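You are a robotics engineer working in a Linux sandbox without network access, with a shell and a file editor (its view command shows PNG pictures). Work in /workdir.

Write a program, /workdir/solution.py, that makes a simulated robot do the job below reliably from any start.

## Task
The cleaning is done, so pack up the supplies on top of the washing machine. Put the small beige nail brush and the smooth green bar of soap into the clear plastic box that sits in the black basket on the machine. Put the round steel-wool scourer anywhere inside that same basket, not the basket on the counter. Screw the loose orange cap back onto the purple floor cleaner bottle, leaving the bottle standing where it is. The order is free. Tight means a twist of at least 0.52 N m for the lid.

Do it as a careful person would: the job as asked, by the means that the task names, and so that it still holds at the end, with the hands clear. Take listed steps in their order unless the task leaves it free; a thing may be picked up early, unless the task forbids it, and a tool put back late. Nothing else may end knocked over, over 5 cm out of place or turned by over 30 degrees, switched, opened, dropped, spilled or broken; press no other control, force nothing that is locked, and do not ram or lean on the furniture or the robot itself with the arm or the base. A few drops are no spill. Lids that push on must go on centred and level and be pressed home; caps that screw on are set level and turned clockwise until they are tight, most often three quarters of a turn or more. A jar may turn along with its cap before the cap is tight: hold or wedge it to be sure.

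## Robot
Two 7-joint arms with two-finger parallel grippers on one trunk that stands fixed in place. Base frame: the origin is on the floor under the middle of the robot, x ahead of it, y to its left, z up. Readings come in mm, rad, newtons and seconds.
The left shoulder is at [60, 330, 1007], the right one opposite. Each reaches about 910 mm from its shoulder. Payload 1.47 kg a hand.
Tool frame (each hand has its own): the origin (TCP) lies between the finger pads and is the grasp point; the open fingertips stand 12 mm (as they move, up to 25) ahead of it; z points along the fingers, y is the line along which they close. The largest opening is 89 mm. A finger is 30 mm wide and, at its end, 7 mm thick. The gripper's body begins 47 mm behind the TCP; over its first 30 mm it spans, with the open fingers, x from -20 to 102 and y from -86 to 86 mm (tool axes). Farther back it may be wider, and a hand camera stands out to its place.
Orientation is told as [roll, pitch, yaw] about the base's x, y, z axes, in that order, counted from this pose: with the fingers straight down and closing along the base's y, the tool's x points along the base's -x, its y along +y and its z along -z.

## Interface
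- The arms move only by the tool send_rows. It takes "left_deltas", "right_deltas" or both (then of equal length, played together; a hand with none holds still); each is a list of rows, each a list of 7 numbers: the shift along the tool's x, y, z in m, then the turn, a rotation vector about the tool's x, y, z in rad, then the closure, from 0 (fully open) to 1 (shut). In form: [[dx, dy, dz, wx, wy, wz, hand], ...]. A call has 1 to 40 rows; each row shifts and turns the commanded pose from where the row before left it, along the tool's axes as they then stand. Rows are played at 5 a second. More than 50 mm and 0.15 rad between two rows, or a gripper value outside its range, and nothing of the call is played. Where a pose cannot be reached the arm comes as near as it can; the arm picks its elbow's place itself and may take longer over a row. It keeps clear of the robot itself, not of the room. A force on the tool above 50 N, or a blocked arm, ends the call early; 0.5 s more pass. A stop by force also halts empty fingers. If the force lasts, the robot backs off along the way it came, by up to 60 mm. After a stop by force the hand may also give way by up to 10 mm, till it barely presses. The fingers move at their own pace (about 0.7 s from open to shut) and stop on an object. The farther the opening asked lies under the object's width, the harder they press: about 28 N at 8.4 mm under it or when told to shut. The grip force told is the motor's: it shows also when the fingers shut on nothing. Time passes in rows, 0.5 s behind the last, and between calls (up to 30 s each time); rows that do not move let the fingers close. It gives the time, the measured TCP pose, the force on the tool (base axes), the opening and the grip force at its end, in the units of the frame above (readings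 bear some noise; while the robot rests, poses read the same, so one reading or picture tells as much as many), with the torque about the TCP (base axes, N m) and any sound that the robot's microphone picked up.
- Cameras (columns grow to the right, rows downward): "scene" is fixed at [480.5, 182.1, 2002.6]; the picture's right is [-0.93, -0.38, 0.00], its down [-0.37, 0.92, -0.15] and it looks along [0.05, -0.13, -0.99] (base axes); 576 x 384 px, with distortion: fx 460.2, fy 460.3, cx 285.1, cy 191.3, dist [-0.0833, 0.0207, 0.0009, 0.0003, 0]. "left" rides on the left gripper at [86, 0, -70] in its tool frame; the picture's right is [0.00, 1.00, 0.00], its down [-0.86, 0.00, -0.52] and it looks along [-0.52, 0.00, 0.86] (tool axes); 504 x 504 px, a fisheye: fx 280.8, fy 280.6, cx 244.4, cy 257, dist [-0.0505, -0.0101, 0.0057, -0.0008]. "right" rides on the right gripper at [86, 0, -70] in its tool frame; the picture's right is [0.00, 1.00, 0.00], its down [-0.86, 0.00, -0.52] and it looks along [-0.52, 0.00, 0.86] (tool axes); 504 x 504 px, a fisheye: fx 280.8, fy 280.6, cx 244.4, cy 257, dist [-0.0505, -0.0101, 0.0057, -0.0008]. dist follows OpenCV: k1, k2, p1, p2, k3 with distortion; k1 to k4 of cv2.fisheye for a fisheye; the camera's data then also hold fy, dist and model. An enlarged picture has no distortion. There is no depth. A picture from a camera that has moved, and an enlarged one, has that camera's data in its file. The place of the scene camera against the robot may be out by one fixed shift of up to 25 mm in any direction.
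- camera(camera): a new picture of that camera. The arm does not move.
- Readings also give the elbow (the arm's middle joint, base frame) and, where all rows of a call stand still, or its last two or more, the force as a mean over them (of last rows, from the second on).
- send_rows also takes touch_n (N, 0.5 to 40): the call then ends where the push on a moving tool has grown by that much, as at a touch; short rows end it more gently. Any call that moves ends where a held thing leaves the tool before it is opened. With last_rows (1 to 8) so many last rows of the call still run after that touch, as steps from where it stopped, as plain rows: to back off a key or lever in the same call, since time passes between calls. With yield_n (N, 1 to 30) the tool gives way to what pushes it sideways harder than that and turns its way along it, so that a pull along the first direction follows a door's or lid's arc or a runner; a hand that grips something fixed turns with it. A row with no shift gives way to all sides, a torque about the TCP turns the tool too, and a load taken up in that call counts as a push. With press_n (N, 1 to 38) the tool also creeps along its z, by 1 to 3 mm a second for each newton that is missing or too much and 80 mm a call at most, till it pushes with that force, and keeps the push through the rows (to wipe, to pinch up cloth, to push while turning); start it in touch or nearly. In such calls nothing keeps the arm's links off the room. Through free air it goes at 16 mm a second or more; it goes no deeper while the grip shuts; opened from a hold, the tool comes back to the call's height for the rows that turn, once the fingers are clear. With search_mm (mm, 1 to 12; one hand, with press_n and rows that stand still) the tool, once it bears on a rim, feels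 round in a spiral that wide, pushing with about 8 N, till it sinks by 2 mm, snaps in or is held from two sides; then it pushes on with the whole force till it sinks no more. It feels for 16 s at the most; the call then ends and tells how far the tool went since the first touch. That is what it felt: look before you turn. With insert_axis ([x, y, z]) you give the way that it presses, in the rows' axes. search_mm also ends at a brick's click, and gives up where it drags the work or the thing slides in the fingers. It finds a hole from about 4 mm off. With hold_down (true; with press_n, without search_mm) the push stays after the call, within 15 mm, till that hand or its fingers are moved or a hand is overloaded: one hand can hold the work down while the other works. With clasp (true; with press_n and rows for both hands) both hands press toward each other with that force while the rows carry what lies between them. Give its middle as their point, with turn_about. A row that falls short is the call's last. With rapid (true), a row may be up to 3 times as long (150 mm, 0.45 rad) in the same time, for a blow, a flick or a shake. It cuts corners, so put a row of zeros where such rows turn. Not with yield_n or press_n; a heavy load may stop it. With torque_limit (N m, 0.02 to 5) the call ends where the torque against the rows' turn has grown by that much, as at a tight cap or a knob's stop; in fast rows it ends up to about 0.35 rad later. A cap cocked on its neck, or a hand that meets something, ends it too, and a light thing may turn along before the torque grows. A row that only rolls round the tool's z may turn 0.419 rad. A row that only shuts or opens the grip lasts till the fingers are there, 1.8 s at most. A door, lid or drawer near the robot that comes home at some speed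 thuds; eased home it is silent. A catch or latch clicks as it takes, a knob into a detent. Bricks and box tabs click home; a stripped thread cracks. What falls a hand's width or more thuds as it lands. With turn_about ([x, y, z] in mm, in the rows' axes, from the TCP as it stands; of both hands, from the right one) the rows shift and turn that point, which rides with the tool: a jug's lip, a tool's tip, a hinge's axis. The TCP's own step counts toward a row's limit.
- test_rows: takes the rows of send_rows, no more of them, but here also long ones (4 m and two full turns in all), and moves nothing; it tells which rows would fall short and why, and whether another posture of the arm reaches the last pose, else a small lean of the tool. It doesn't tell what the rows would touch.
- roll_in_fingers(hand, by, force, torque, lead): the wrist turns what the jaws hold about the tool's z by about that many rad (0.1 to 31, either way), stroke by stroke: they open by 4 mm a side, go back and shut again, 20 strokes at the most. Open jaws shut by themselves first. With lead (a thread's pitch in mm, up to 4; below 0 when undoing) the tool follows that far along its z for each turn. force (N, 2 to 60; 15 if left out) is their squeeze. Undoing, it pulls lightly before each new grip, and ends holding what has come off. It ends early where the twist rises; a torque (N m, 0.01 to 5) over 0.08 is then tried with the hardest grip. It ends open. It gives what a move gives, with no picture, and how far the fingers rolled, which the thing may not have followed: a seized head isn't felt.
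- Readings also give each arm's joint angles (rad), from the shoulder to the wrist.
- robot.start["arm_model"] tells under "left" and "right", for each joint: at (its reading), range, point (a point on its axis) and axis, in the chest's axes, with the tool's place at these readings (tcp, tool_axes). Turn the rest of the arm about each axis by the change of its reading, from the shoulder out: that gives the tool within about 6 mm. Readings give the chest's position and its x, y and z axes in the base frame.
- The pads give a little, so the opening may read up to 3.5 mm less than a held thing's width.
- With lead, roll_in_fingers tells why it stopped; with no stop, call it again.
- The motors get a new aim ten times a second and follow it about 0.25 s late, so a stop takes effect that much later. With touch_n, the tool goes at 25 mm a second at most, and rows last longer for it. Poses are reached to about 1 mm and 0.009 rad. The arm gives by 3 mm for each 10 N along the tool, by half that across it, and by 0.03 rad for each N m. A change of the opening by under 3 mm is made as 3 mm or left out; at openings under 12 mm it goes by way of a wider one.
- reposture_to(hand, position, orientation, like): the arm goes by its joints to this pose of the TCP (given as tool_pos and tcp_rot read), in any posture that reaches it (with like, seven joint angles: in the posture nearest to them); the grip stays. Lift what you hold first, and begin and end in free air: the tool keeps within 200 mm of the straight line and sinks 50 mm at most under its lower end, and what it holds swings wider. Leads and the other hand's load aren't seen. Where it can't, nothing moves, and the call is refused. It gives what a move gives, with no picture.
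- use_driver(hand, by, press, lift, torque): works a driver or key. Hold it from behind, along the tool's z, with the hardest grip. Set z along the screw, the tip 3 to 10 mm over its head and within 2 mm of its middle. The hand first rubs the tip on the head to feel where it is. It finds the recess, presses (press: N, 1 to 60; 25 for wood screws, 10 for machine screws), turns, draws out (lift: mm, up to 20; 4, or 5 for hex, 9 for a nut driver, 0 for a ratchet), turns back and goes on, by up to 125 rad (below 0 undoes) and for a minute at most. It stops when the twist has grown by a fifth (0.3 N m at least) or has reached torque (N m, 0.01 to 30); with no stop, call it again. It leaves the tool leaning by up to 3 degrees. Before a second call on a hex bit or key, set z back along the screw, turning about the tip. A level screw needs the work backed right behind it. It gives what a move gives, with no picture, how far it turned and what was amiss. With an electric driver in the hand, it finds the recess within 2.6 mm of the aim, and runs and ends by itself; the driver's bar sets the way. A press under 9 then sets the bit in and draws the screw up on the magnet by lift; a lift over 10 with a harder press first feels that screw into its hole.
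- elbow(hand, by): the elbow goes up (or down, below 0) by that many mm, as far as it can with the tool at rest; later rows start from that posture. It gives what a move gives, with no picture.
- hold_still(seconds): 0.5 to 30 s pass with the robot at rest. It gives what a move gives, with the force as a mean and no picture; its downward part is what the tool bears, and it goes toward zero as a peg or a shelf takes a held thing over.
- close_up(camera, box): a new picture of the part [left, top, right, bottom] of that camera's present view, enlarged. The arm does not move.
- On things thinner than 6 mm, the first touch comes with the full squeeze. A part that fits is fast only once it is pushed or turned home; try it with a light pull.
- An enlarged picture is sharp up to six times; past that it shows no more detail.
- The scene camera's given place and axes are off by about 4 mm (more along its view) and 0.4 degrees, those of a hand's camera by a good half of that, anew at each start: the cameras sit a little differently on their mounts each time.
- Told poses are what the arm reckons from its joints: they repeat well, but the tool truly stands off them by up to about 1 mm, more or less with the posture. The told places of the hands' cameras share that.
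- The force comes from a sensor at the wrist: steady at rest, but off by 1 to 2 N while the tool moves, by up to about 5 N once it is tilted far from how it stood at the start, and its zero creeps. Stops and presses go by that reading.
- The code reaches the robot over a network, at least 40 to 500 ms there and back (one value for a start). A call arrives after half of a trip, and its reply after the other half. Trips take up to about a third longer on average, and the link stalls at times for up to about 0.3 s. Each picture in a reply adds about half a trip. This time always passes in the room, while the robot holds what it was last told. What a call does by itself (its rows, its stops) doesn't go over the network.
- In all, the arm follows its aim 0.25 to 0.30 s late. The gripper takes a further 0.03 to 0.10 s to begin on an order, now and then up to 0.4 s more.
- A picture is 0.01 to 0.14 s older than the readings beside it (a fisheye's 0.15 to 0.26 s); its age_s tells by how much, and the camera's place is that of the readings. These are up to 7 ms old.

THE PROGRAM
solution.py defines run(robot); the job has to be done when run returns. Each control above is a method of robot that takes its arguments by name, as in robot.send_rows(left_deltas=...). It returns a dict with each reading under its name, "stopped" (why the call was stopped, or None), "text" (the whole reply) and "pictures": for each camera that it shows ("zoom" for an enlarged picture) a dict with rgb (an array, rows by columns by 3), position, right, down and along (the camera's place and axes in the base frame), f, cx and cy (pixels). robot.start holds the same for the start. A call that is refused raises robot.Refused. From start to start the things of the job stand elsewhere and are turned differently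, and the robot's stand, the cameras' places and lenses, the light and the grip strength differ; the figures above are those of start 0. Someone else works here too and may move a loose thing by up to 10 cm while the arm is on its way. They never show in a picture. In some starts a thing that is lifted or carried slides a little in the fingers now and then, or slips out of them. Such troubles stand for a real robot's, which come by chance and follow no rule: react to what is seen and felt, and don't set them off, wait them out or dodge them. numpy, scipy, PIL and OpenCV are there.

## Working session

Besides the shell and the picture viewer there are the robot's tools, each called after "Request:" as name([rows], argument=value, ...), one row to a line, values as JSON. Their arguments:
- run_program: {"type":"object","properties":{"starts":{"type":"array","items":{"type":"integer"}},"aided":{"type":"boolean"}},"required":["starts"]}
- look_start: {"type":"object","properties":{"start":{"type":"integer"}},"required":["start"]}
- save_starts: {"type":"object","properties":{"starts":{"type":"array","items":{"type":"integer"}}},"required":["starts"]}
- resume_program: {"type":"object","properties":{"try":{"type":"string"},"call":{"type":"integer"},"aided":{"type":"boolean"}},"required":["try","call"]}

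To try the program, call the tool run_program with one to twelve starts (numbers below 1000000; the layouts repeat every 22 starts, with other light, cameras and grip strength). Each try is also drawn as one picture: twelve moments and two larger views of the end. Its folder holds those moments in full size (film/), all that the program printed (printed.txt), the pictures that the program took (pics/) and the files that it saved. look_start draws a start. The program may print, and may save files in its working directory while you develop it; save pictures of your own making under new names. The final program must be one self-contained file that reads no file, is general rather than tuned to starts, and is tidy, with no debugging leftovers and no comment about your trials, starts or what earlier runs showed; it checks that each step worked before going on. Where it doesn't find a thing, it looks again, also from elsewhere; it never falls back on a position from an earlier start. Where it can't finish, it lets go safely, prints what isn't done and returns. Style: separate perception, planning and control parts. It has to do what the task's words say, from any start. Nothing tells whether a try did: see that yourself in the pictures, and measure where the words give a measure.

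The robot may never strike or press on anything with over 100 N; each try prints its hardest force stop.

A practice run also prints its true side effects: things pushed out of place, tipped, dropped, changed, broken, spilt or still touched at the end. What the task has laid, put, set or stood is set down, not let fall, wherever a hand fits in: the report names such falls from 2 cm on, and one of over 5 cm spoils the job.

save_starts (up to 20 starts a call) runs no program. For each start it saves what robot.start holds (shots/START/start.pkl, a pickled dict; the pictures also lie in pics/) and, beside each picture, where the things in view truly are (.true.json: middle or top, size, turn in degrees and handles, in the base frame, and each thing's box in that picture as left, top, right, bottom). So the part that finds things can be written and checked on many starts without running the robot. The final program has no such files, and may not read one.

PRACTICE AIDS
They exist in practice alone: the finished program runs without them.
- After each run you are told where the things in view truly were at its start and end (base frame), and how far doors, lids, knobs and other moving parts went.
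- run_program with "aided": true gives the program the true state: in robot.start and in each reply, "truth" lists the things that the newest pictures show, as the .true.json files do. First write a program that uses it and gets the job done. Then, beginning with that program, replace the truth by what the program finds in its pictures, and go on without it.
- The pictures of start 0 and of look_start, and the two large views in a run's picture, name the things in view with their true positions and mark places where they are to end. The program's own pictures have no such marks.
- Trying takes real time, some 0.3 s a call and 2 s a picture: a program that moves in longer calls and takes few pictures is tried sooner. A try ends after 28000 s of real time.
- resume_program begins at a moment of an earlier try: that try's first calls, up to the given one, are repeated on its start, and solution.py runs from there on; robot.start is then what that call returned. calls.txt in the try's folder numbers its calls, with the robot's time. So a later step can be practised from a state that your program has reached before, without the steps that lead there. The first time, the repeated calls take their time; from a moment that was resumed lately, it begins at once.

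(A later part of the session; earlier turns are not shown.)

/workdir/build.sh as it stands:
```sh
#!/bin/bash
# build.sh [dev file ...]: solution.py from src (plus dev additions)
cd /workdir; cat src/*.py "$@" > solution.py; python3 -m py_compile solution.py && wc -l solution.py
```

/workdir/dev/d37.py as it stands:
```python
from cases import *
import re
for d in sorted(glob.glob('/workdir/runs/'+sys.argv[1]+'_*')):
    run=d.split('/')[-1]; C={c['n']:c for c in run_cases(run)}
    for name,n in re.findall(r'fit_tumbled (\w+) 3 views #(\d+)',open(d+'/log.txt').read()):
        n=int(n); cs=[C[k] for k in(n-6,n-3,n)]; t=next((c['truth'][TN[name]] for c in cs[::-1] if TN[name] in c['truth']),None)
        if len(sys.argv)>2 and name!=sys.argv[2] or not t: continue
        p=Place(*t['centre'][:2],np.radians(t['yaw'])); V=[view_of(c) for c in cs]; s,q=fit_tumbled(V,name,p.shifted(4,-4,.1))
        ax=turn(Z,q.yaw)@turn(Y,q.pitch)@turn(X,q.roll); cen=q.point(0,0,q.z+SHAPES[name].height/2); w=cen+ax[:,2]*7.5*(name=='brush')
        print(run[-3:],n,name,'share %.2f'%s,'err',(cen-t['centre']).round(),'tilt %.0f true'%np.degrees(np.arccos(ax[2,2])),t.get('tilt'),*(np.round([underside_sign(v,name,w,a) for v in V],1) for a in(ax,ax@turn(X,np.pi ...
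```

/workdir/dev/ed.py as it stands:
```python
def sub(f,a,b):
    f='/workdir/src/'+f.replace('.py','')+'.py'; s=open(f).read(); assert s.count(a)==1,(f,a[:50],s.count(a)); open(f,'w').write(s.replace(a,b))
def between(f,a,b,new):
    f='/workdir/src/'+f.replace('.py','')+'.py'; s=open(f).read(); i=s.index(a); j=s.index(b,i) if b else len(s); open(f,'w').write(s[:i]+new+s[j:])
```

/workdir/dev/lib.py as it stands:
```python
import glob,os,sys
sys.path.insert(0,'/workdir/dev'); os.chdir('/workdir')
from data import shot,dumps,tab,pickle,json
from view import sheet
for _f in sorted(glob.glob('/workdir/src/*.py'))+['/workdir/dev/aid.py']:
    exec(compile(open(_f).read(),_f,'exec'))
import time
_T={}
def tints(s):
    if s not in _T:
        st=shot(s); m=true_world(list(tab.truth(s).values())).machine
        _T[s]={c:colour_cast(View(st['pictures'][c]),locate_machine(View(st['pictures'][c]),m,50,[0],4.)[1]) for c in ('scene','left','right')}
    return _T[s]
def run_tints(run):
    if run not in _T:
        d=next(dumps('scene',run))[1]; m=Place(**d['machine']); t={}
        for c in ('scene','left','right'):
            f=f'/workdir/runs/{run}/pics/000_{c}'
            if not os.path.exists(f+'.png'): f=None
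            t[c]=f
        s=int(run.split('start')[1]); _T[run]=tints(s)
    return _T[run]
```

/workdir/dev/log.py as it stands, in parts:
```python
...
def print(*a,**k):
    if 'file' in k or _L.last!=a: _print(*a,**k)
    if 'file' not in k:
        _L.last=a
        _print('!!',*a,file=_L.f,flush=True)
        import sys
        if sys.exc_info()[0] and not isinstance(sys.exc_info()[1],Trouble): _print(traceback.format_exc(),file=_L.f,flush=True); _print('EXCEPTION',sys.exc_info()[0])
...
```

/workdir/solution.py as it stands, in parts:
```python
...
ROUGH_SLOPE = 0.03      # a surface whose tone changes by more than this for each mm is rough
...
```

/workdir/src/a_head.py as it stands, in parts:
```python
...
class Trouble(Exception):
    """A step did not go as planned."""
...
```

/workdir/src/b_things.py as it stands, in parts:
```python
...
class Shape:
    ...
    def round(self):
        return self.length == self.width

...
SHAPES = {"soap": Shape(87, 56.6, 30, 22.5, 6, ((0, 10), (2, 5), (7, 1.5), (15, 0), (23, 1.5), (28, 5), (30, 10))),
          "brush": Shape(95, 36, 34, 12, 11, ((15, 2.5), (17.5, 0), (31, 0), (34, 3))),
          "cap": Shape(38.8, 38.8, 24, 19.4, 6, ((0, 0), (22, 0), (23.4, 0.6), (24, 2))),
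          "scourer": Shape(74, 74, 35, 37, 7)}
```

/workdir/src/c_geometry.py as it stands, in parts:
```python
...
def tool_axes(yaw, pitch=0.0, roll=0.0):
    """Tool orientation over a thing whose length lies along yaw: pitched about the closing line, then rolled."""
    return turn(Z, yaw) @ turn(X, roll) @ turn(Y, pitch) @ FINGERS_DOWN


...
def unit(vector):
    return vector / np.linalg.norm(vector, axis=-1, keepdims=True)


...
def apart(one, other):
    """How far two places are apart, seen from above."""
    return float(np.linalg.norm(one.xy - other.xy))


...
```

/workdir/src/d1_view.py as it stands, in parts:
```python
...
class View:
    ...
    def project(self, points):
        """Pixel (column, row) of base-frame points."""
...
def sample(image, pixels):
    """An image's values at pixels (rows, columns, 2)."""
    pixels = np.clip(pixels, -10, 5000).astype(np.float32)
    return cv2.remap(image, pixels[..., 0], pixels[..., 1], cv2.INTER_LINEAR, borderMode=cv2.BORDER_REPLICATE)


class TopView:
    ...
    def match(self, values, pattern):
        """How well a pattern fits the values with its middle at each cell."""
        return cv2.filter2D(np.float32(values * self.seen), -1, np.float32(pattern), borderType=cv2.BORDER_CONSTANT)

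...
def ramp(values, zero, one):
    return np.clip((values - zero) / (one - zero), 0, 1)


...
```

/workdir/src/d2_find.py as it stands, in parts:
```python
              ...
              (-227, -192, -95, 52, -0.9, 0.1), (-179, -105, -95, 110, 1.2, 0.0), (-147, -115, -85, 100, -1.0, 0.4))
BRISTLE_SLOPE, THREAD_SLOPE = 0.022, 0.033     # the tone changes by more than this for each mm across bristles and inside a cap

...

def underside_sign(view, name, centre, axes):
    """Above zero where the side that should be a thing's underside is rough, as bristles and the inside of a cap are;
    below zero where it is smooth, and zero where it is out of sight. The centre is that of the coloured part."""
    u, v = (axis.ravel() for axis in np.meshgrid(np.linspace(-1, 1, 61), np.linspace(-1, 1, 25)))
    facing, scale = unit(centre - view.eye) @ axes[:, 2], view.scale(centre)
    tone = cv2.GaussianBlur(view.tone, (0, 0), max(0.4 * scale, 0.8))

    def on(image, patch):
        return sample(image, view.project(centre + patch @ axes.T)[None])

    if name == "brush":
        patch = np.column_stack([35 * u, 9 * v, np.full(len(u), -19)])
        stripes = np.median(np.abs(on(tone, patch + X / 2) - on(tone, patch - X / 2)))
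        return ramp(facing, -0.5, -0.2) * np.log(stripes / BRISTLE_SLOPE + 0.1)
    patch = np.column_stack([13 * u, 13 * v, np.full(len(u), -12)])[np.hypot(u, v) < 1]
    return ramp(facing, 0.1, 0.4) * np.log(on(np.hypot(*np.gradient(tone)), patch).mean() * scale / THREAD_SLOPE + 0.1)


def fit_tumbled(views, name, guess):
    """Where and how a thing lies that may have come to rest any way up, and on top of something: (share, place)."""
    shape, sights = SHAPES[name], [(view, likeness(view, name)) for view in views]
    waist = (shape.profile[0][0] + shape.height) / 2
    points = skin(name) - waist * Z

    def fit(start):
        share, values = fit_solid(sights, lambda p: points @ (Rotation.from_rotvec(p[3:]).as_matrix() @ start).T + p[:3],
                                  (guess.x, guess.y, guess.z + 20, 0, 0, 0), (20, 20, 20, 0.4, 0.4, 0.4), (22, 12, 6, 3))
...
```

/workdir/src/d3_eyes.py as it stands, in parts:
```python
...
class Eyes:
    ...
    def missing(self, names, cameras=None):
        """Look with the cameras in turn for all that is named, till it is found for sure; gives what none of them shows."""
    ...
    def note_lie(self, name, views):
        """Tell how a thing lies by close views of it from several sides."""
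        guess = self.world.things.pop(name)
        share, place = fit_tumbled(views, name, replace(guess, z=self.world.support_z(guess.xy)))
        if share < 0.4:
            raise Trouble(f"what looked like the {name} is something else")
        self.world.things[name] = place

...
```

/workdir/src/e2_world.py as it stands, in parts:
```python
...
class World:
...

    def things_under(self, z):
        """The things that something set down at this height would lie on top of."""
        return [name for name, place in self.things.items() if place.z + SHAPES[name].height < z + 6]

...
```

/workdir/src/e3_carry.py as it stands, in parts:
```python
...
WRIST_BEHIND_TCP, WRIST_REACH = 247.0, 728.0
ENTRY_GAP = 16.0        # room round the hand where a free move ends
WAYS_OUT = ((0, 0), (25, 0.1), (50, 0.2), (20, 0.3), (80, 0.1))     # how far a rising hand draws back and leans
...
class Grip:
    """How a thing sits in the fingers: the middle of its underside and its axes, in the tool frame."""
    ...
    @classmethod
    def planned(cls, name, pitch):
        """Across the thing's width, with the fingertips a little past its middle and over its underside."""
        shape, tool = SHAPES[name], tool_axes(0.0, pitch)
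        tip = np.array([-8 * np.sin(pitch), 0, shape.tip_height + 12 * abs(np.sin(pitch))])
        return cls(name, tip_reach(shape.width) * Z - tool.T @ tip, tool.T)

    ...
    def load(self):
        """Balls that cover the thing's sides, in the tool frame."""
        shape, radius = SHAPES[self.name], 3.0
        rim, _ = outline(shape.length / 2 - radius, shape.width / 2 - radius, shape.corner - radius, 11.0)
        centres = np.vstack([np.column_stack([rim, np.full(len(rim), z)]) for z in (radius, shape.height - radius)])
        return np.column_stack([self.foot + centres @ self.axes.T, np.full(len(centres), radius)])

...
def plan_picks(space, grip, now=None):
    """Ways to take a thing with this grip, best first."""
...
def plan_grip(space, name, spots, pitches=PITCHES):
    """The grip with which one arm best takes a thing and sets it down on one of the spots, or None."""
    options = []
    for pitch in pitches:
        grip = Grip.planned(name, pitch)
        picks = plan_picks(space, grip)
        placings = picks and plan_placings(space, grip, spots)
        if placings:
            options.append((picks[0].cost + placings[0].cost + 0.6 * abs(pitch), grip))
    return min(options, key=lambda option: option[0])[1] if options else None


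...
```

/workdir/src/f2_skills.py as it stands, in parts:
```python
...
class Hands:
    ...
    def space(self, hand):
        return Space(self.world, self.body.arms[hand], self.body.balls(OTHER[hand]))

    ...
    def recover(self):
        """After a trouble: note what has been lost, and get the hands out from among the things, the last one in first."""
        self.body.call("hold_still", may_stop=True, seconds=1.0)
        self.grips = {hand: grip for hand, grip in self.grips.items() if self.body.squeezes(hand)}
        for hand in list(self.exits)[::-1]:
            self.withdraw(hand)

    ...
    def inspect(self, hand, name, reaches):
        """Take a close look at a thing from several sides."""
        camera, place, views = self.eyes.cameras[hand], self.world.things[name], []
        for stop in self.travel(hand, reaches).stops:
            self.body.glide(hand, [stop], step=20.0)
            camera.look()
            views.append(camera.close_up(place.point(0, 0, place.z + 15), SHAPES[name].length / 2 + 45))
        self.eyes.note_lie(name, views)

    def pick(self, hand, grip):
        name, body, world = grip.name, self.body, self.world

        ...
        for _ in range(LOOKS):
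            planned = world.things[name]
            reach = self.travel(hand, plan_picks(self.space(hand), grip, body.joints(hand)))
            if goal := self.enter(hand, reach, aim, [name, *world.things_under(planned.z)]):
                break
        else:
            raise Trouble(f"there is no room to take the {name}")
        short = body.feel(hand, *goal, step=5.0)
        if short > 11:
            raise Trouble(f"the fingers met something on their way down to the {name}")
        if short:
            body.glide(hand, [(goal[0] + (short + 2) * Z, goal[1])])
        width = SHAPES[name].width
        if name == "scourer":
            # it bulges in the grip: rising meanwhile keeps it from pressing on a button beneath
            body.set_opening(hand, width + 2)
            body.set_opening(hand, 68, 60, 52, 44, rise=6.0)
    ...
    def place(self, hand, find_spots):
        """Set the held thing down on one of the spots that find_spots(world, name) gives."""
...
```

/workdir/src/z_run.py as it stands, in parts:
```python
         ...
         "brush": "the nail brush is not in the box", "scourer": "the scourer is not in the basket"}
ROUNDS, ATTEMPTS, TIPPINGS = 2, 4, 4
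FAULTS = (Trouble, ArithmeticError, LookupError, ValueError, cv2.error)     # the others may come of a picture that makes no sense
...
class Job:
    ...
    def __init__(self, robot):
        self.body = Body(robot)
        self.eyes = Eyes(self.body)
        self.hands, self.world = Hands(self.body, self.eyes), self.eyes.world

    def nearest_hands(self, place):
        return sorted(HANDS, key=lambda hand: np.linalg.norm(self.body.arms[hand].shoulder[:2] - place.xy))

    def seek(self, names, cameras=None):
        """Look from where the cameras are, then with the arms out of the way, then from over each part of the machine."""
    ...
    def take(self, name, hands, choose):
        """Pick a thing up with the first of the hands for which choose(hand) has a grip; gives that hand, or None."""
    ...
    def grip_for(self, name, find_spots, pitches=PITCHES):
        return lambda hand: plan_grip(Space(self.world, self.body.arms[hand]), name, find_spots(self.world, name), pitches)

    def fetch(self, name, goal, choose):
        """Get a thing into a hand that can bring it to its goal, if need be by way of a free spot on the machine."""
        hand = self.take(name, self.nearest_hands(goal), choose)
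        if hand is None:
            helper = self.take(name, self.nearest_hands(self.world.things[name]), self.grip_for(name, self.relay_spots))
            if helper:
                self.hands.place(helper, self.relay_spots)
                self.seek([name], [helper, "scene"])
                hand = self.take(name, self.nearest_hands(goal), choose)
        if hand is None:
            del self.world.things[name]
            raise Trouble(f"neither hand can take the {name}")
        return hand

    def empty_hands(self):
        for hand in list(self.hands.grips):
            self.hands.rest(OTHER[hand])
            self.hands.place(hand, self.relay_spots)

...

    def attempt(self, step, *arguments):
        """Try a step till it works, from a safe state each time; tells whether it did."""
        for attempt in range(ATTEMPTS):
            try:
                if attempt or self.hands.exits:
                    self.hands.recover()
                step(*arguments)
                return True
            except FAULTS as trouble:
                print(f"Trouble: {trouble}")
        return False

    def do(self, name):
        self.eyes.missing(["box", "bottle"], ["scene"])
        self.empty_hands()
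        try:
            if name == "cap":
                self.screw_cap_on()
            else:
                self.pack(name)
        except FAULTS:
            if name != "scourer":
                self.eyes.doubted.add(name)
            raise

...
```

```bash
cd /workdir/dev && python3 - <<'EOF'
from ed import *
between('d2_find','def underside_sign(','def fit_tumbled(','''def underside_sign(view, name, centre, axes):
    """Above zero where the side that should be a thing's underside is rough, as bristles and the inside of a cap are;
    below zero where it is smooth, and zero where it is out of sight. The centre is that of the coloured part."""
    u, v = (axis.ravel() for axis in np.meshgrid(np.linspace(-1, 1, 61), np.linspace(-1, 1, 25)))
    facing, scale = unit(centre - view.eye) @ axes[:, 2], view.scale(centre)

    def slopes(patch, direction, blur):
        tone = cv2.GaussianBlur(view.tone, (0, 0), max(blur * scale, 0.8))
        ends = sample(tone, view.project(centre + (patch + np.array([[direction], [-direction]]) / 2) @ axes.T))
        return ends[0] - ends[1]

    if name == "brush":
        bristles = np.column_stack([35 * u, 9 * v, np.full(len(u), -19)])
        slope, shown = np.median(np.abs(slopes(bristles, X, 0.4))), ramp(facing, -0.5, -0.2)
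    else:
        mouth = np.column_stack([13 * u, 13 * v, np.full(len(u), -12)])[np.hypot(u, v) < 1]
        slope, shown = np.hypot(slopes(mouth, X, 0.8), slopes(mouth, Y, 0.8)).mean(), ramp(facing, 0.1, 0.4)
    return shown * np.log(slope / ROUGH_SLOPE + 0.1)


''')
sub('d2_find','BRISTLE_SLOPE, THREAD_SLOPE = 0.022, 0.033     # the tone changes by more than this for each mm across bristles and inside a cap','ROUGH_SLOPE = 0.027     # a surface whose tone changes by more than this for each mm is rough')
sub('e3_carry','''    def planned(cls, name, pitch):
        """Across the thing's width, with the fingertips a little past its middle and over its underside."""
        shape, tool = SHAPES[name], tool_axes(0.0, pitch)
        tip = np.array([-8 * np.sin(pitch), 0, shape.tip_height + 12 * abs(np.sin(pitch))])''','''    def planned(cls, name, pitch, upright=True):
        """Across the thing's width, with the fingertips a little past its middle and over its underside."""
        shape, tool = SHAPES[name], tool_axes(0.0, pitch)
        tip = np.array([-8 * np.sin(pitch), 0, (shape.tip_height if upright else LEAST_TIP_HEIGHT) + 12 * abs(np.sin(pitch))])''')
sub('e3_carry','''        grip = Grip.planned(name, pitch)
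        picks = plan_picks(space, grip)''','''        grip = Grip.planned(name, pitch, space.world.things[name].upright)
        picks = plan_picks(space, grip)''')
sub('e3_carry','ENTRY_GAP = 16.0 ','LEAST_TIP_HEIGHT = 6.0  # a thing that has tumbled is taken as low as this\nENTRY_GAP = 16.0 ')
sub('f2_skills','if short > 11:','if short > 6:')
sub('e2_world','''    def things_under(self, z):''','''    def neighbours(self, name):
        """The other things that lie within a hand's span of one."""
        return [key for key, other in self.things.items() if key != name and apart(other, self.things[name]) < 130]

    def things_under(self, z):''')
sub('f2_skills','''        """Take a close look at a thing from several sides."""''','''        """Take a close look at a thing from several sides, and at the things next to it, which it may have pushed."""''')
sub('f2_skills','''        self.eyes.note_lie(name, views)
''','''        self.eyes.note_lie(name, views)
        for other in self.eyes.missing([other for other in self.world.neighbours(name) if other not in self.laid]):
            del self.world.things[other]
''')
between('z_run','    def fetch(self','    def empty_hands','''    def set_aside(self, name):
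        """Bring a thing to a free spot on the machine; tells whether a hand could."""
        hand = self.take(name, self.nearest_hands(self.world.things[name]), self.grip_for(name, self.relay_spots))
        if hand:
            self.hands.place(hand, self.relay_spots)
            self.seek([name], [hand, "scene"])
        return bool(hand)

    def fetch(self, name, goal, choose):
        """Get a thing into a hand that can bring it to its goal. If need be it is first set aside, or else what is in the way."""
        hand = self.take(name, self.nearest_hands(goal), choose)
        if not hand and any(map(self.set_aside, [name, *self.world.neighbours(name)])):
            hand = self.take(name, self.nearest_hands(goal), choose)
        if not hand:
            raise Trouble(f"neither hand can take the {name}")
        return hand

''')
between('z_run','    def attempt(self','    def do(self','''    def attempt(self, step, *arguments):
        """Try a step till it works, from a safe state each time; tells whether it did."""
        for _ in range(ATTEMPTS):
            try:
                if self.troubled:
                    self.hands.recover()
                step(*arguments)
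                self.troubled = False
                return True
            except FAULTS as trouble:
                print(f"Trouble: {trouble}")
                self.troubled = True
        return False

''')
sub('z_run','''self.eyes), self.eyes.world
''','''self.eyes), self.eyes.world
        self.troubled = False
''')
sub('z_run','''            if name != "scourer":
                self.eyes.doubted.add(name)
''','''            self.eyes.doubted |= {name, *(SHAPES.keys() - self.world.things.keys())} - {"scourer"}
''')
sub('z_run','ROUNDS, ATTEMPTS, TIPPINGS = 2, 4, 4','ROUNDS, ATTEMPTS, TIPPINGS = 2, 6, 4')
EOF
export OMP_NUM_THREADS=1; python3 d37.py 026 > /tmp/a & python3 d37.py 027 | grep -v soap | cut -c1-110; wait; cat /tmp/a; cat fake.py
```

```text
165 49 cap share 0.84 err [1. 2. 1.] tilt 39 true 40 [-0.  0. -0.] [-0.9 -0.7 -0.8]
165 82 cap share 0.65 err [-1.  0. -0.] tilt 91 true 90 [0.2 0.  0. ] [ 0.   0.  -0.3]
165 120 cap share 0.72 err [-1. -1.  0.] tilt 0 true 0 [ 0.  0. -0.] [-1.5 -1.6 -1.6]
165 147 cap share 0.58 err [-2. -1.  0.] tilt 0 true 0 [ 0.  0. -0.] [-1.6 -1.6 -1.6]
165 181 cap share 0.79 err [2. 1. 0.] tilt 0 true 0 [-0.  0. -0.] [-0.9 -0.9 -0.9]
165 409 brush share 0.80 err [ 0.  2. -6.] tilt 74 true 77 [ 1.8 -0.   0. ] [0.5 0.7 0.8]
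165 440 brush share 0.82 err [ 0.  2. -6.] tilt 74 true 77 [ 1.9 -0.   0. ] [0.2 0.5 0.6]
165 475 brush share 0.79 err [1. 2. 2.] tilt 180 true 180 [1.2 1.8 1.1] [0. 0. 0.]
167 46 cap share 0.84 err [2. 1. 6.] tilt 55 true 57 [-0.  0. -0.] [-1.3  0.4 -0.9]
167 76 cap share 0.59 err [2. 1. 0.] tilt 0 true 0 [-0.  0. -0.] [-1.7 -1.6 -1.7]
167 243 brush share 0.89 err [ 0. -1.  0.] tilt 0 true 0 [-0. -0. -0.] [-1.3 -1.4 -0.9]
167 276 brush share 0.79 err [2. 0. 6.] tilt 90 true 90 [2.4 2.  1.8] [-0.2 -0.2 -0.5]
167 299 brush share 0.87 err [ 2.  1. -1.] tilt 90 true 90 [2.3 2.2 2. ] [-0.1 -0.3 -0.1]
167 387 brush share 0.78 err [ 1.  2. -1.] tilt 90 true 90 [0.6 1.6 2.2] [-0.3 -1.  -0.3]
167 413 brush share 0.86 err [ 2. -0. -1.] tilt 90 true 90 [2.3 2.5 2. ] [-0.2 -0.1 -0.6]
167 442 brush share 0.78 err [1. 2. 3.] tilt 77 true 80 [0.  1.2 2. ] [0.4 0.2 0.2]
167 470 brush share 0.92 err [2. 2. 2.] tilt 67 true 70 [-0.   0.5  2.2] [-0.9  0.2  0.1]
169 56 cap share 0.76 err [0. 1. 1.] tilt 0 true 0 [0. 0. 0.] [-0.6 -1.4 -1.4]
169 227 brush share 0.84 err [0. 0. 0.] tilt 180 true 180 [1.3 1.7 1.4] [ 0. -0.  0.]
169 263 brush share 0.90 err [-0.  0.  3.] tilt 180 true 180 [1.  1.8 1.1] [ 0. -0.  0.]
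169 295 brush share 0.89 err [-1.  0.  3.] tilt 180 true 180 [1.2 1.8 1.3] [ 0. -0.  0.]
169 512 brush share 0.72 err [-2.  0. -4.] tilt 90 true 83 [1.8 2.  1.4] [-0.3 -0.1 -0.5]
169 541 brush share 0.83 err [-2. -1.  0.] tilt 0 true 0 [-0. -0. -0.] [-0.5 -0.9 -1. ]
169 568 brush share 0.86 err [-2. -1.  0.] tilt 0 true 0 [-0. -0. -0.] [-0.5 -0.9 -1. ]
164 47 cap share 0.90 err [-0.  2. -6.] tilt 0 true 0 [0. 0. 0.] [-1.2 -1.4 -0.3]
165 49 cap share 0.87 err [1. 2. 1.] tilt 36 true 34 [-0.  0. -0.] [-0.9 -0.7 -0.8]
166 43 cap share 0.89 err [-0. -4. -6.] tilt 0 true 0 [-0.  0.  0.] [-1.3 -1.1 -1.3]
167 46 cap share 0.65 err [2. 1. 2.] tilt 90 true 90 [0.2 0.8 0. ] [ 0.  -0.   0.1]
168 47 cap share 0.87 err [-1.  2.  1.] tilt 15 true 13 [-0.  0.  0.] [-0.9 -1.  -1.4]
169 49 cap share 0.74 err [-2. -1.  0.] tilt 180 true 180 [1.2 0.8 1.4] [0. 0. 0.]
"""Kinematic stand-in for the robot with perfect sight: tests planning and job logic offline.  fake.py [-v] starts"""
import sys; sys.path.insert(0,'/workdir/dev')
from lib import *
import copy
class Fake:
    class Refused(Exception): pass
    def __init__(s,n):
        s.start=shot(n); s.W=true_world(list(tab.truth(n).values()))
        s.arms={h:Arm(s.start,h) for h in HANDS}; s.q={h:np.array(s.start[h+'_joint angles']) for h in HANDS}; s.w=dict.fromkeys(HANDS,88.8); s.held={}; s.t=0; s.screw=0; s.tq=dict.fromkeys(HANDS,0); s.on=None; s.sq={}; s.min=(99,''); s.log=[]
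    def reply(s,**k):
        s.t+=1; r=dict(stopped=None,text='',time_s=s.t,pictures={})
        for h in HANDS:
            p,R=s.arms[h].tool(s.q[h]); r.update({h+'_tool_pos':list(p),h+'_tcp_rot':roll_pitch_yaw(R),h+'_joint angles':list(s.q[h]),h+'_gripper_width':s.w[h],h+'_wrist_force':[0,0,0],h+'_ft_torque':[0,0,s.tq[h]],h+'_finger_force':25*(h in s.sq)})
        r.update(k); return r
    def reposture_to(s,hand,position,orientation,like):
        s.q[hand]=np.array(like); s.log.append(hand[0]); return s.reply()
    def send_rows(s,left_deltas=None,right_deltas=None,**o):
        h,rows=('left',left_deltas) if left_deltas else ('right',right_deltas); a=s.arms[h]; p,R=a.tool(s.q[h]); stop=None
        for r in rows:
            assert np.linalg.norm(r[:3])<=.05 and np.linalg.norm(r[3:6])<=.15
            p=p+R@np.array(r[:3])*1000; R=R@Rotation.from_rotvec(r[3:6]).as_matrix(); q,ok=a.follow(s.q[h][None],p[None],R[None],6); s.q[h]=q[0]
            if not ok[0] or np.any(np.abs(q[0,6])>3.0): print('FAKE: unreachable row',h,p)
            w=88.8*(1-r[6])
            if h in s.sq and w>s.w[h]+1:
                n=s.sq.pop(h); s.tq[h]=0
                if h in s.held:
                    g=s.held.pop(h); f,A=g.thing_pose(p,R)
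                    if f[2]>1050: s.on=f
                    else: s.W.things[n]=place_of(f,A,TOP_Z if f[2]<854 else BOX_FLOOR_Z if f[2]<870 else 890.)
            if h not in s.sq:
                s.w[h]=w
                for n,t in list(s.W.things.items()):
                    if w<SHAPES[n].width-(20 if n=='scourer' else 0) and np.linalg.norm(t.point(0,0,t.z+15)-p)<45 and h not in s.sq:
                        A=turn(Z,np.arctan2(R[1,1],R[0,1])-np.pi/2+np.pi*0); g=JOB.hands.intended
                        s.w[h]=SHAPES[n].width-(25 if n=='scourer' else 0); s.sq[h]=n; s.held[h]=g; del s.W.things[n]
                if h not in s.sq and w<60 and np.linalg.norm(s.W.bottle.xy-p[:2])<50 and p[2]<1030 and abs(R[2,2])<.8 and 'cap' not in s.W.things: s.w[h]=60; s.sq[h]='bottle'
                if h not in s.sq and w<39 and s.on is not None and np.linalg.norm(s.on-p)<45: s.w[h]=39; s.sq[h]='neck'
            if s.sq.get(h)=='neck':
                s.screw+=r[5]; s.tq[h]=s.tq[h]+2*r[5] if s.screw>4.2 else .04
                if s.tq[h]>o.get('torque_limit',9): stop='torque'; break
            if h in s.held and o.get('touch_n'):
                f,_=s.held[h].thing_pose(p,R); n=s.held[h].name
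                floor=1081 if f[2]>1050 else TOP_Z if not s.W.in_basket(f[:2]) else 888 if n=='scourer' else 858
                if f[2]<=floor+1: stop='touch'; break
        return s.reply(stopped=stop)
    def hold_still(s,seconds): return s.reply()
def _cal(e): return e.body.robot.W.machine
def _find(e,c,n,b=0):
    W=e.body.robot.W
    if n=='box': e.world.box,e.world.basket=W.box,W.basket
    elif n=='bottle': e.world.bottle=W.bottle
    elif n in W.things: e.world.things[n]=W.things[n]
    else: return 0
    return 2
Eyes.calibrate=_cal; Eyes.find=_find; Camera.look=lambda c:None; Eyes.check_bottle=lambda e:None; Eyes.check_grip=lambda e,h,g:g
Eyes.aim_cap=lambda e,h,g:e.world.bottle.xy; Eyes.cap_on_neck=lambda e,h:None if e.body.robot.on is None else e.world.bottle
Camera.__init__=lambda c,b,n:None
_pick=Hands.pick
def pick(s,h,g):
    s.intended=g; s.body.robot.log.append(' %s:%s%.0f '%(g.name,h[0],np.degrees(np.arcsin(g.axes[2,0])))); return _pick(s,h,g)
Hands.pick=pick
if __name__=='__main__':
    for n in map(int,sys.argv[1:]):
        f=Fake(n); t=time.time(); JOB=Job(f); left=JOB.work(); print('=====',n,'LEFT',left,'cpu %.0f calls %d'%(time.time()-t,f.t),''.join(f.log),flush=True)
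```

```bash
cd /workdir/dev && python3 - <<'EOF'
from ed import *
sub('z_run','''        if not hand:
            raise Trouble(f"neither''','''        if not hand:
            del self.world.things[name]
            raise Trouble(f"neither''')
EOF
cd .. && OMP_NUM_THREADS=1 python3 dev/fake.py 0 21 && ./build.sh dev/log.py dev/drop.py
```

```text
The cap is screwed on with 0.78 N m.
===== 0 LEFT [] cpu 22 calls 99 r cap:l20 lllrrrrrr soap:l0 lll brush:l-30 llll scourer:l0 lllll
The cap is screwed on with 0.78 N m.
===== 21 LEFT [] cpu 24 calls 99 l cap:r0 rrrlllllll soap:r0 rr brush:r10 rrrr scourer:r-10 rrrrr
2320 solution.py
```

Request:
run_program(starts=[170,171,172,173,174,175], aided=true)

```text
start 170: the program ran to its end; ended at 528 s after 401 calls; force stops 0; side effects: nail brush tipped; picture: runs/028_start170/film.png
truly, at the start (base frame, mm): nail brush middle [740.0, -210.0, 867.0], turned 90.0 degrees; clear box top [760.0, 127.0, 858.0], turned -47.0 degrees; bar of soap middle [489.0, -212.0, 867.0], turned 92.0 degrees; steel scourer middle [450.0, -72.0, 869.0], turned -81.0 degrees; spare basket middle [741.0, 112.0, 923.0], turned -47.0 degrees; cleaner bottle middle [444.0, 190.0, 975.0], turned 0.0 degrees; lid middle [450.0, 60.0, 862.0], turned 0.0 degrees; checked cloth middle [543.0, -659.0, 933.0], its own corners [[548.0, -564.0, 861.0], [535.0, -758.0, 858.0], [561.0, -757.0, 894.0], [568.0, -554.0, 896.0]], 15% lying open; spare checked cloth middle [646.0, 37.0, 933.0], its own corners [[571.0, 109.0, 861.0], [709.0, -36.0, 859.0], [728.0, -22.0, 894.0], [594.0, 130.0, 895.0]], 17% lying open
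truly, at the end (base frame, mm): nail brush middle [783.0, 98.0, 876.0], turned 179.0 degrees; bar of soap middle [732.0, 155.0, 873.0], turned -136.0 degrees; steel scourer middle [744.0, 145.0, 905.0], turned 111.0 degrees; spare basket middle [741.0, 112.0, 923.0], turned -47.0 degrees; cleaner bottle middle [444.0, 190.0, 975.0], turned 0.0 degrees; first louvre pane middle [225.0, 588.0, 1424.0], turned to 0.0 degrees (shut 0.0, open 55.0); second louvre pane middle [225.0, 588.0, 1492.0], turned to 0.0 degrees (shut 0.0, open 55.0)
truly, parts that move: washer power button slides from 0 (shut) to 2 (open) mm: -0 at the start, -0 to -0 on the way, -0 at the end; washer start button slides from 0 (shut) to 2 (open) mm: -0 at the start, -0 to 0.1 on the way, -0 at the end; washing machine lid turns from 0 (shut) to 98 (open) degrees: -0 at the start, -0 to -0 on the way, -0 at the end; first louvre pane turns from 0 (shut) to 55 (open) degrees: 0 at the start, 0 to 0 on the way, 0 at the end; second louvre pane turns from 0 (shut) to 55 (open) degrees: 0 at the start, 0 to 0 on the way, 0 at the end; glass spray trigger turns from 0 (shut) to 20 (open) degrees: -0 at the start, -0 to -0 on the way, -0 at the end; washer water valve turns from 0 (shut) to 90 (open) degrees: -0 at the start, -0 to -0 on the way, -0 at the end
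DROP cap [([784.0, -110.0, 862.0], 180)]
Trouble: dropped
Trouble: the cap cannot be stood on its open end
DROP soap [([517.0, -154.0, 871.0], 0)]
Trouble: dropped
DROP brush [([538.0, -22.0, 873.0], 180)]
DROP brush [([443.0, -161.0, 867.0], 77)]
Trouble: the cap cannot be stood on its open end
Not done: the cap is not screwed tight on the bottle
calls 401 time 528.3

start 171: the program ran to its end; ended at 1243 s after 902 calls; force stops 0; side effects: nail brush tipped; picture: runs/028_start171/film.png
truly, at the start (base frame, mm): nail brush middle [740.0, -210.0, 867.0], turned 90.0 degrees; clear box top [759.0, 124.0, 858.0], turned -26.0 degrees; bar of soap middle [489.0, -211.0, 868.0], turned 92.0 degrees; steel scourer middle [452.0, -70.0, 869.0], turned 171.0 degrees; spare basket middle [746.0, 103.0, 923.0], turned -26.0 degrees; cleaner bottle middle [451.0, 159.0, 974.0], turned 120.0 degrees; washer power button middle [438.0, -102.0, 850.0], slid to -0.0 (shut 0.0, open 2.0); washer start button middle [457.0, -137.0, 850.0], slid to -0.0 (shut 0.0, open 2.0)
truly, at the end (base frame, mm): nail brush middle [728.0, 142.0, 875.0], turned 124.0 degrees; clear box top [761.0, 128.0, 858.0], turned -25.0 degrees; bar of soap middle [798.0, 111.0, 873.0], turned 95.0 degrees; steel scourer middle [788.0, 120.0, 905.0], turned 41.0 degrees; spare basket middle [750.0, 107.0, 923.0], turned -25.0 degrees; cleaner bottle middle [451.0, 159.0, 974.0], turned 120.0 degrees; first louvre pane middle [225.0, 588.0, 1424.0], turned to 0.0 degrees (shut 0.0, open 55.0)
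truly, parts that move: washer power button slides from 0 (shut) to 2 (open) mm: -0 at the start, -0 to 0.1 on the way, -0 at the end; washer start button slides from 0 (shut) to 2 (open) mm: -0 at the start, -0 to -0 on the way, -0 at the end; washing machine lid turns from 0 (shut) to 98 (open) degrees: -0 at the start, -0 to -0 on the way, -0 at the end; first louvre pane turns from 0 (shut) to 55 (open) degrees: 0 at the start, 0 to 0 on the way, 0 at the end; second louvre pane turns from 0 (shut) to 55 (open) degrees: 0 at the start, 0 to 0 on the way, 0 at the end
DROP cap [([679.0, -84.0, 862.0], 180)]
Trouble: dropped
Trouble: the cap cannot be stood on its open end
DROP soap [([567.0, -123.0, 871.0], 169)]
Trouble: dropped
DROP brush [([727.0, -68.0, 868.0], 90)]
Trouble: what looked like the brush is something else
DROP brush [([444.0, -72.0, 903.0], 78)]
Trouble: dropped
Trouble: what looked like the cap is something else
Trouble: the cap cannot be stood on its open end
Not done: the cap is not screwed tight on the bottle
calls 895 time 1242.6

start 172: the program ran to its end; ended at 1152 s after 1028 calls; force stops 0; side effects: nail brush tipped; nail brush was dropped, not set down; nail brush was let fall 13 cm into its place; picture: runs/028_start172/film.png
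truly, at the start (base frame, mm): nail brush middle [790.0, -160.0, 867.0], turned 90.0 degrees; clear box top [790.0, 186.0, 858.0], turned 47.0 degrees; bar of soap middle [539.0, -161.0, 868.0], turned 92.0 degrees; steel scourer middle [504.0, -11.0, 867.0], turned 104.0 degrees; spare basket middle [806.0, 168.0, 923.0], turned 47.0 degrees; cleaner bottle middle [512.0, 271.0, 974.0], turned -94.0 degrees; checked cloth middle [593.0, -609.0, 933.0], its own corners [[598.0, -514.0, 861.0], [585.0, -708.0, 858.0], [611.0, -707.0, 894.0], [618.0, -504.0, 896.0]], 15% lying open; cleaning basket middle [715.0, -620.0, 923.0], turned -90.0 degrees; lid middle [500.0, 110.0, 862.0], turned 0.0 degrees; glass spray trigger middle [907.0, -686.0, 1075.0], turned to -0.0 degrees (shut 0.0, open 20.0)
truly, at the end (base frame, mm): nail brush middle [746.0, -35.0, 868.0], turned -24.0 degrees; clear box top [789.0, 186.0, 858.0], turned 47.0 degrees; bar of soap middle [812.0, 213.0, 873.0], turned 122.0 degrees; steel scourer middle [800.0, 198.0, 902.0], turned -147.0 degrees; spare basket middle [806.0, 169.0, 923.0], turned 47.0 degrees; cleaner bottle middle [512.0, 271.0, 974.0], turned -94.0 degrees; first louvre pane middle [275.0, 638.0, 1424.0], turned to 0.0 degrees (shut 0.0, open 55.0); second louvre pane middle [275.0, 638.0, 1492.0], turned to 0.0 degrees (shut 0.0, open 55.0); laundry soap block middle [422.0, 681.0, 1382.0], turned 3.0 degrees
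truly, parts that move: glass spray trigger turns from 0 (shut) to 20 (open) degrees: -0 at the start, -0 to -0 on the way, -0 at the end; washer power button slides from 0 (shut) to 2 (open) mm: -0 at the start, -0 to -0 on the way, -0 at the end; washer start button slides from 0 (shut) to 2 (open) mm: -0 at the start, -0 to -0 on the way, -0 at the end; washing machine lid turns from 0 (shut) to 98 (open) degrees: -0 at the start, -0 to -0 on the way, -0 at the end; first louvre pane turns from 0 (shut) to 55 (open) degrees: 0 at the start, 0 to 0 on the way, 0 at the end; second louvre pane turns from 0 (shut) to 55 (open) degrees: 0 at the start, 0 to 0 on the way, 0 at the end; louvre lever turns from 0 (shut) to 55 (open) degrees: 0 at the start, 0 to 0 on the way, 0 at the end
DROP cap [([578.0, 199.0, 868.0], 0)]
Trouble: dropped
Trouble: the bottle is no longer there
Trouble: the cap cannot be stood on its open end
DROP soap [([631.0, -75.0, 870.0], 15)]
Trouble: dropped
DROP brush [([666.0, -104.0, 869.0], 94)]
DROP brush [([746.0, -35.0, 868.0], 90)]
Trouble: the right arm finds no way
Trouble: neither hand can take the brush
Trouble: what looked like the cap is something else
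Trouble: the cap cannot be stood on its open end
Trouble: what looked like the cap is something else
Trouble: neither hand can take the brush
Not done: the cap is not screwed tight on the bottle; the nail brush is not in the box
calls 1021 time 1152.2

start 173: the program ran to its end; ended at 673 s after 382 calls; force stops 0; side effects: none; picture: runs/028_start173/film.png
truly, at the start (base frame, mm): nail brush middle [740.0, -210.0, 867.0], turned 90.0 degrees; clear box top [773.0, 97.0, 858.0], turned -10.0 degrees; bar of soap middle [489.0, -212.0, 867.0], turned 92.0 degrees; steel scourer middle [456.0, -50.0, 867.0], turned -140.0 degrees; spare basket middle [767.0, 74.0, 923.0], turned -10.0 degrees; cleaner bottle middle [444.0, 190.0, 975.0], turned 0.0 degrees; checked cloth middle [543.0, -659.0, 933.0], its own corners [[548.0, -564.0, 861.0], [535.0, -758.0, 858.0], [561.0, -757.0, 894.0], [568.0, -554.0, 896.0]], 15% lying open; cleaning basket middle [665.0, -670.0, 923.0], turned -90.0 degrees
truly, at the end (base frame, mm): nail brush middle [736.0, 99.0, 875.0], turned 140.0 degrees; clear box top [773.0, 97.0, 858.0], turned -10.0 degrees; bar of soap middle [815.0, 90.0, 873.0], turned 111.0 degrees; steel scourer middle [804.0, 94.0, 905.0], turned 71.0 degrees; spare basket middle [767.0, 74.0, 923.0], turned -10.0 degrees; cleaner bottle middle [444.0, 189.0, 974.0], turned 0.0 degrees; lid middle [444.0, 189.0, 1090.0], turned 111.0 degrees; first louvre pane middle [225.0, 588.0, 1424.0], turned to 0.0 degrees (shut 0.0, open 55.0)
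truly, parts that move: washer power button slides from 0 (shut) to 2 (open) mm: -0 at the start, -0 to -0 on the way, -0 at the end; washer start button slides from 0 (shut) to 2 (open) mm: -0 at the start, -0 to -0 on the way, -0 at the end; washing machine lid turns from 0 (shut) to 98 (open) degrees: -0 at the start, -0 to -0 on the way, -0 at the end; first louvre pane turns from 0 (shut) to 55 (open) degrees: 0 at the start, 0 to 0 on the way, 0 at the end
DROP cap [([520.0, -92.0, 868.0], 0)]
Trouble: dropped
The cap is screwed on with 0.83 N m.
DROP soap [([471.0, -39.0, 900.0], 11)]
Trouble: dropped
DROP brush [([443.0, 8.0, 887.0], 88)]
DROP brush [([627.0, -162.0, 867.0], 0)]
All is packed, and the cap is tight.
calls 378 time 673.0

start 174: the program ran to its end; ended at 488 s after 470 calls; force stops 0; side effects: nail brush was dropped, not set down; nail brush was let fall 13 cm into its place; picture: runs/028_start174/film.png
truly, at the start (base frame, mm): nail brush middle [740.0, -210.0, 867.0], turned 90.0 degrees; clear box top [787.0, 125.0, 858.0], turned -59.0 degrees; bar of soap middle [489.0, -211.0, 868.0], turned 92.0 degrees; steel scourer middle [452.0, -51.0, 867.0], turned -96.0 degrees; spare basket middle [766.0, 115.0, 923.0], turned -59.0 degrees; cleaner bottle middle [443.0, 206.0, 974.0], turned 87.0 degrees; lid middle [450.0, 60.0, 862.0], turned 0.0 degrees; washer power button middle [438.0, -102.0, 850.0], slid to -0.0 (shut 0.0, open 2.0); washer start button middle [457.0, -137.0, 850.0], slid to -0.0 (shut 0.0, open 2.0)
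truly, at the end (base frame, mm): nail brush middle [603.0, 90.0, 871.0], turned 142.0 degrees; clear box top [787.0, 125.0, 858.0], turned -59.0 degrees; bar of soap middle [768.0, 157.0, 873.0], turned 31.0 degrees; steel scourer middle [778.0, 142.0, 902.0], turned -99.0 degrees; spare basket middle [766.0, 115.0, 923.0], turned -59.0 degrees; cleaner bottle middle [443.0, 206.0, 974.0], turned 87.0 degrees; lid middle [443.0, 206.0, 1090.0], turned -81.0 degrees; first louvre pane middle [225.0, 588.0, 1424.0], turned to 0.0 degrees (shut 0.0, open 55.0); second louvre pane middle [225.0, 588.0, 1492.0], turned to 0.0 degrees (shut 0.0, open 55.0); louvre lever middle [216.0, 587.0, 1559.0], turned to 0.0 degrees (shut 0.0, open 55.0)
truly, parts that move: washer power button slides from 0 (shut) to 2 (open) mm: -0 at the start, -0 to -0 on the way, -0 at the end; washer start button slides from 0 (shut) to 2 (open) mm: -0 at the start, -0 to -0 on the way, -0 at the end; washing machine lid turns from 0 (shut) to 98 (open) degrees: -0 at the start, -0 to -0 on the way, -0 at the end; first louvre pane turns from 0 (shut) to 55 (open) degrees: 0 at the start, 0 to 0 on the way, 0 at the end; second louvre pane turns from 0 (shut) to 55 (open) degrees: 0 at the start, 0 to 0 on the way, 0 at the end; louvre lever turns from 0 (shut) to 55 (open) degrees: 0 at the start, 0 to 0 on the way, 0 at the end
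DROP cap [([664.0, -114.0, 862.0], 0)]
Trouble: dropped
The cap is screwed on with 0.77 N m.
DROP soap [([476.0, 33.0, 866.0], 5)]
Trouble: dropped
DROP brush [([443.0, -45.0, 902.0], 0)]
DROP brush [([603.0, 90.0, 871.0], 175)]
Trouble: neither hand can take the brush
Not done: the nail brush is not in the box
calls 470 time 488.3

start 175: the program ran to its end; ended at 608 s after 461 calls; force stops 0; side effects: nail brush tipped; picture: runs/028_start175/film.png
truly, at the start (base frame, mm): nail brush middle [445.0, -672.0, 867.0], turned 45.0 degrees; clear box top [693.0, -467.0, 858.0], turned 155.0 degrees; bar of soap middle [267.0, -495.0, 867.0], turned 47.0 degrees; steel scourer middle [366.0, -355.0, 867.0], turned 55.0 degrees; spare basket middle [705.0, -446.0, 923.0], turned 155.0 degrees; cleaner bottle middle [519.0, -180.0, 975.0], turned -45.0 degrees; old coir scourer middle [537.0, 289.0, 1364.0]; washer start button middle [297.0, -420.0, 850.0], slid to -0.0 (shut 0.0, open 2.0); washer power button middle [308.0, -382.0, 850.0], slid to -0.0 (shut 0.0, open 2.0); lid middle [431.0, -276.0, 862.0], turned -45.0 degrees
truly, at the end (base frame, mm): nail brush middle [658.0, -454.0, 876.0], turned -160.0 degrees; clear box top [693.0, -467.0, 858.0], turned 155.0 degrees; bar of soap middle [730.0, -483.0, 873.0], turned -115.0 degrees; steel scourer middle [715.0, -483.0, 905.0], turned -61.0 degrees; spare basket middle [705.0, -446.0, 923.0], turned 155.0 degrees; cleaner bottle middle [519.0, -179.0, 974.0], turned -44.0 degrees; old coir scourer middle [537.0, 289.0, 1364.0]; first louvre pane middle [646.0, 257.0, 1424.0], turned to 0.0 degrees (shut 0.0, open 55.0); second louvre pane middle [646.0, 257.0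, 1492.0], turned to 0.0 degrees (shut 0.0, open 55.0); louvre lever middle [639.0, 262.0, 1559.0], turned to 0.0 degrees (shut 0.0, open 55.0)
truly, parts that move: washer start button slides from 0 (shut) to 2 (open) mm: -0 at the start, -0 to -0 on the way, -0 at the end; washer power button slides from 0 (shut) to 2 (open) mm: -0 at the start, -0 to -0 on the way, -0 at the end; first louvre pane turns from 0 (shut) to 55 (open) degrees: 0 at the start, 0 to 0 on the way, 0 at the end; second louvre pane turns from 0 (shut) to 55 (open) degrees: 0 at the start, 0 to 0 on the way, 0 at the end; louvre lever turns from 0 (shut) to 55 (open) degrees: 0 at the start, 0 to 0 on the way, 0 at the end; washing machine lid turns from 0 (shut) to 98 (open) degrees: -0 at the start, -0 to -0 on the way, -0 at the end; washer water valve turns from 0 (shut) to 90 (open) degrees: -0 at the start, -0 to -0 on the way, -0 at the end
DROP cap [([474.0, -423.0, 866.0], 167)]
Trouble: dropped
Trouble: there is no room to take the cap
The cap is screwed on with 0.79 N m.
DROP soap [([416.0, -491.0, 867.0], 15)]
Trouble: dropped
DROP brush [([276.0, -436.0, 868.0], 2)]
DROP brush [([389.0, -422.0, 873.0], 77)]
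All is packed, and the cap is tight.
calls 461 time 607.7
```

```bash
cd /workdir && python3 - <<'EOF'
import glob,re,pickle,numpy as np
TN={'soap':'bar of soap','brush':'nail brush','scourer':'steel scourer','cap':'lid'}
for d in sorted(glob.glob('runs/01[89]_*')+glob.glob('runs/02[0-46-8]_*')):
    try: L=open(d+'/log.txt').read().split('\n'); M=pickle.load(open(d+'/meta.pkl','rb')); MV={m['n']:m for m in pickle.load(open(d+'/moves.pkl','rb'))}
    except Exception as e: continue
    cur=None; ph=None; k=0
    for l in L:
        m=re.match(r'^PICK (\w+) (\w+)',l)
        if m: cur=m[2]; hand=m[1]; k=0; z0=None
        if re.match(r'^[A-Z_]{4,} ',l) and not l.startswith('DROP'): ph=l.split()[0]
        m=re.match(r'  #(\d+) t\d+ (\w+) (\w) ',l)
        if m and cur:
            n=int(m[1]); st=MV[n]['st']; p=np.array(st[hand+'_tool_pos'])
            if z0 is None and ph=='PICK' and st[hand+'_finger_force']>3: z0=p; t0=st['time_s']
            if 'left the tool' in l:
                t=next((t for q in M if q['n']>n for t in q['truth'] or [] if t['name']==TN[cur]),None)
                print(d[5:].replace('start',''),cur,ph,m[2],'tool',p.round(),'moved %.0f'%np.linalg.norm(p-z0) if z0 is not None else '', '->',t and (t['centre'],t.get('tilt')))
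EOF
```

```text
018_101 cap TIGHTEN_CAP send_r tool [ 386.  132. 1116.] moved 246 -> ([378.0, 136.0, 1090.0], 0)
018_103 cap TIGHTEN_CAP send_r tool [ 412.  181. 1120.] moved 271 -> ([394.0, 178.0, 1090.0], 0)
018_103 brush PICK send_r tool [ 670. -204.  947.] moved 55 -> ([684.0, -204.0, 867.0], 0)
018_104 cap TIGHTEN_CAP send_r tool [ 440.  186. 1120.] moved 273 -> ([452.0, 174.0, 1090.0], 0)
018_104 soap PICK send_r tool [ 490. -208.  986.] moved 105 -> ([477.0, -219.0, 866.0], 2)
018_106 cap TIGHTEN_CAP send_r tool [ 472.  238. 1119.] moved 273 -> None
020_110 brush PICK send_r tool [ 685. -150.  933.] moved 43 -> ([690.0, -160.0, 867.0], 0)
020_112 scourer PICK send_r tool [459. -33. 943.] moved 61 -> ([462.0, -42.0, 868.0], 0)
020_121 brush PICK send_r tool [ 675. -203.  995.] moved 102 -> ([636.0, -192.0, 867.0], 180)
020_121 brush PLACE repost tool [ 737. -149. 1134.] moved 270 -> ([774.0, -194.0, 867.0], 180)
021_112 soap PICK send_r tool [ 488. -206.  963.] moved 83 -> ([472.0, -207.0, 865.0], 0)
021_116 brush PICK send_r tool [ 736. -210.  942.] moved 56 -> ([741.0, -208.0, 867.0], 0)
021_119 cap PICK send_r tool [499.  57. 952.] moved 71 -> ([499.0, 55.0, 862.0], 0)
022_131 brush PLACE repost tool [ 613. -516. 1102.] moved 315 -> ([664.0, -613.0, 867.0], 180)
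022_131 brush PICK send_r tool [ 654. -620.  961.] moved 73 -> ([656.0, -625.0, 867.0], 180)
022_139 brush PICK send_r tool [ 675. -200.  947.] moved 56 -> ([690.0, -207.0, 867.0], 0)
023_139 brush PICK send_r tool [ 675. -198.  933.] moved 41 -> ([687.0, -216.0, 867.0], 0)
023_139 brush PLACE repost tool [ 680. -120. 1247.] moved 366 -> ([764.0, -79.0, 867.0], 180)
023_150 soap PICK send_r tool [ 541. -162.  930.] moved 50 -> ([538.0, -160.0, 867.0], 5)
023_150 brush PICK send_r tool [671. -31. 954.] moved 65 -> ([684.0, -30.0, 867.0], 0)
027_165 cap REST repost tool [ 567.   77. 1148.] moved 277 -> ([593.0, 23.0, 862.0], 0)
027_165 soap PICK send_r tool [ 438. -204.  931.] moved 50 -> ([430.0, -208.0, 866.0], 4)
027_165 soap PICK send_r tool [440. -33. 918.] moved 26 -> ([426.0, -27.0, 866.0], 4)
027_165 brush PICK send_r tool [489. -65. 912.]  -> ([482.0, -66.0, 873.0], 77)
027_167 brush PICK send_r tool [532.  82. 908.]  -> ([531.0, 77.0, 873.0], 70)
027_167 brush PICK send_r tool [526.  89. 908.]  -> None
027_169 brush PICK send_r tool [482. -77. 941.] moved 44 -> ([479.0, -79.0, 873.0], 180)
027_169 brush PLACE repost tool [ 568.  -42. 1110.] moved 234 -> ([424.0, 44.0, 871.0], 83)
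027_169 brush PICK send_r tool [425.  39. 962.] moved 63 -> ([379.0, 17.0, 867.0], 0)
027_169 brush PICK send_r tool [380.  14. 928.] moved 41 -> ([379.0, 17.0, 867.0], 0)
```

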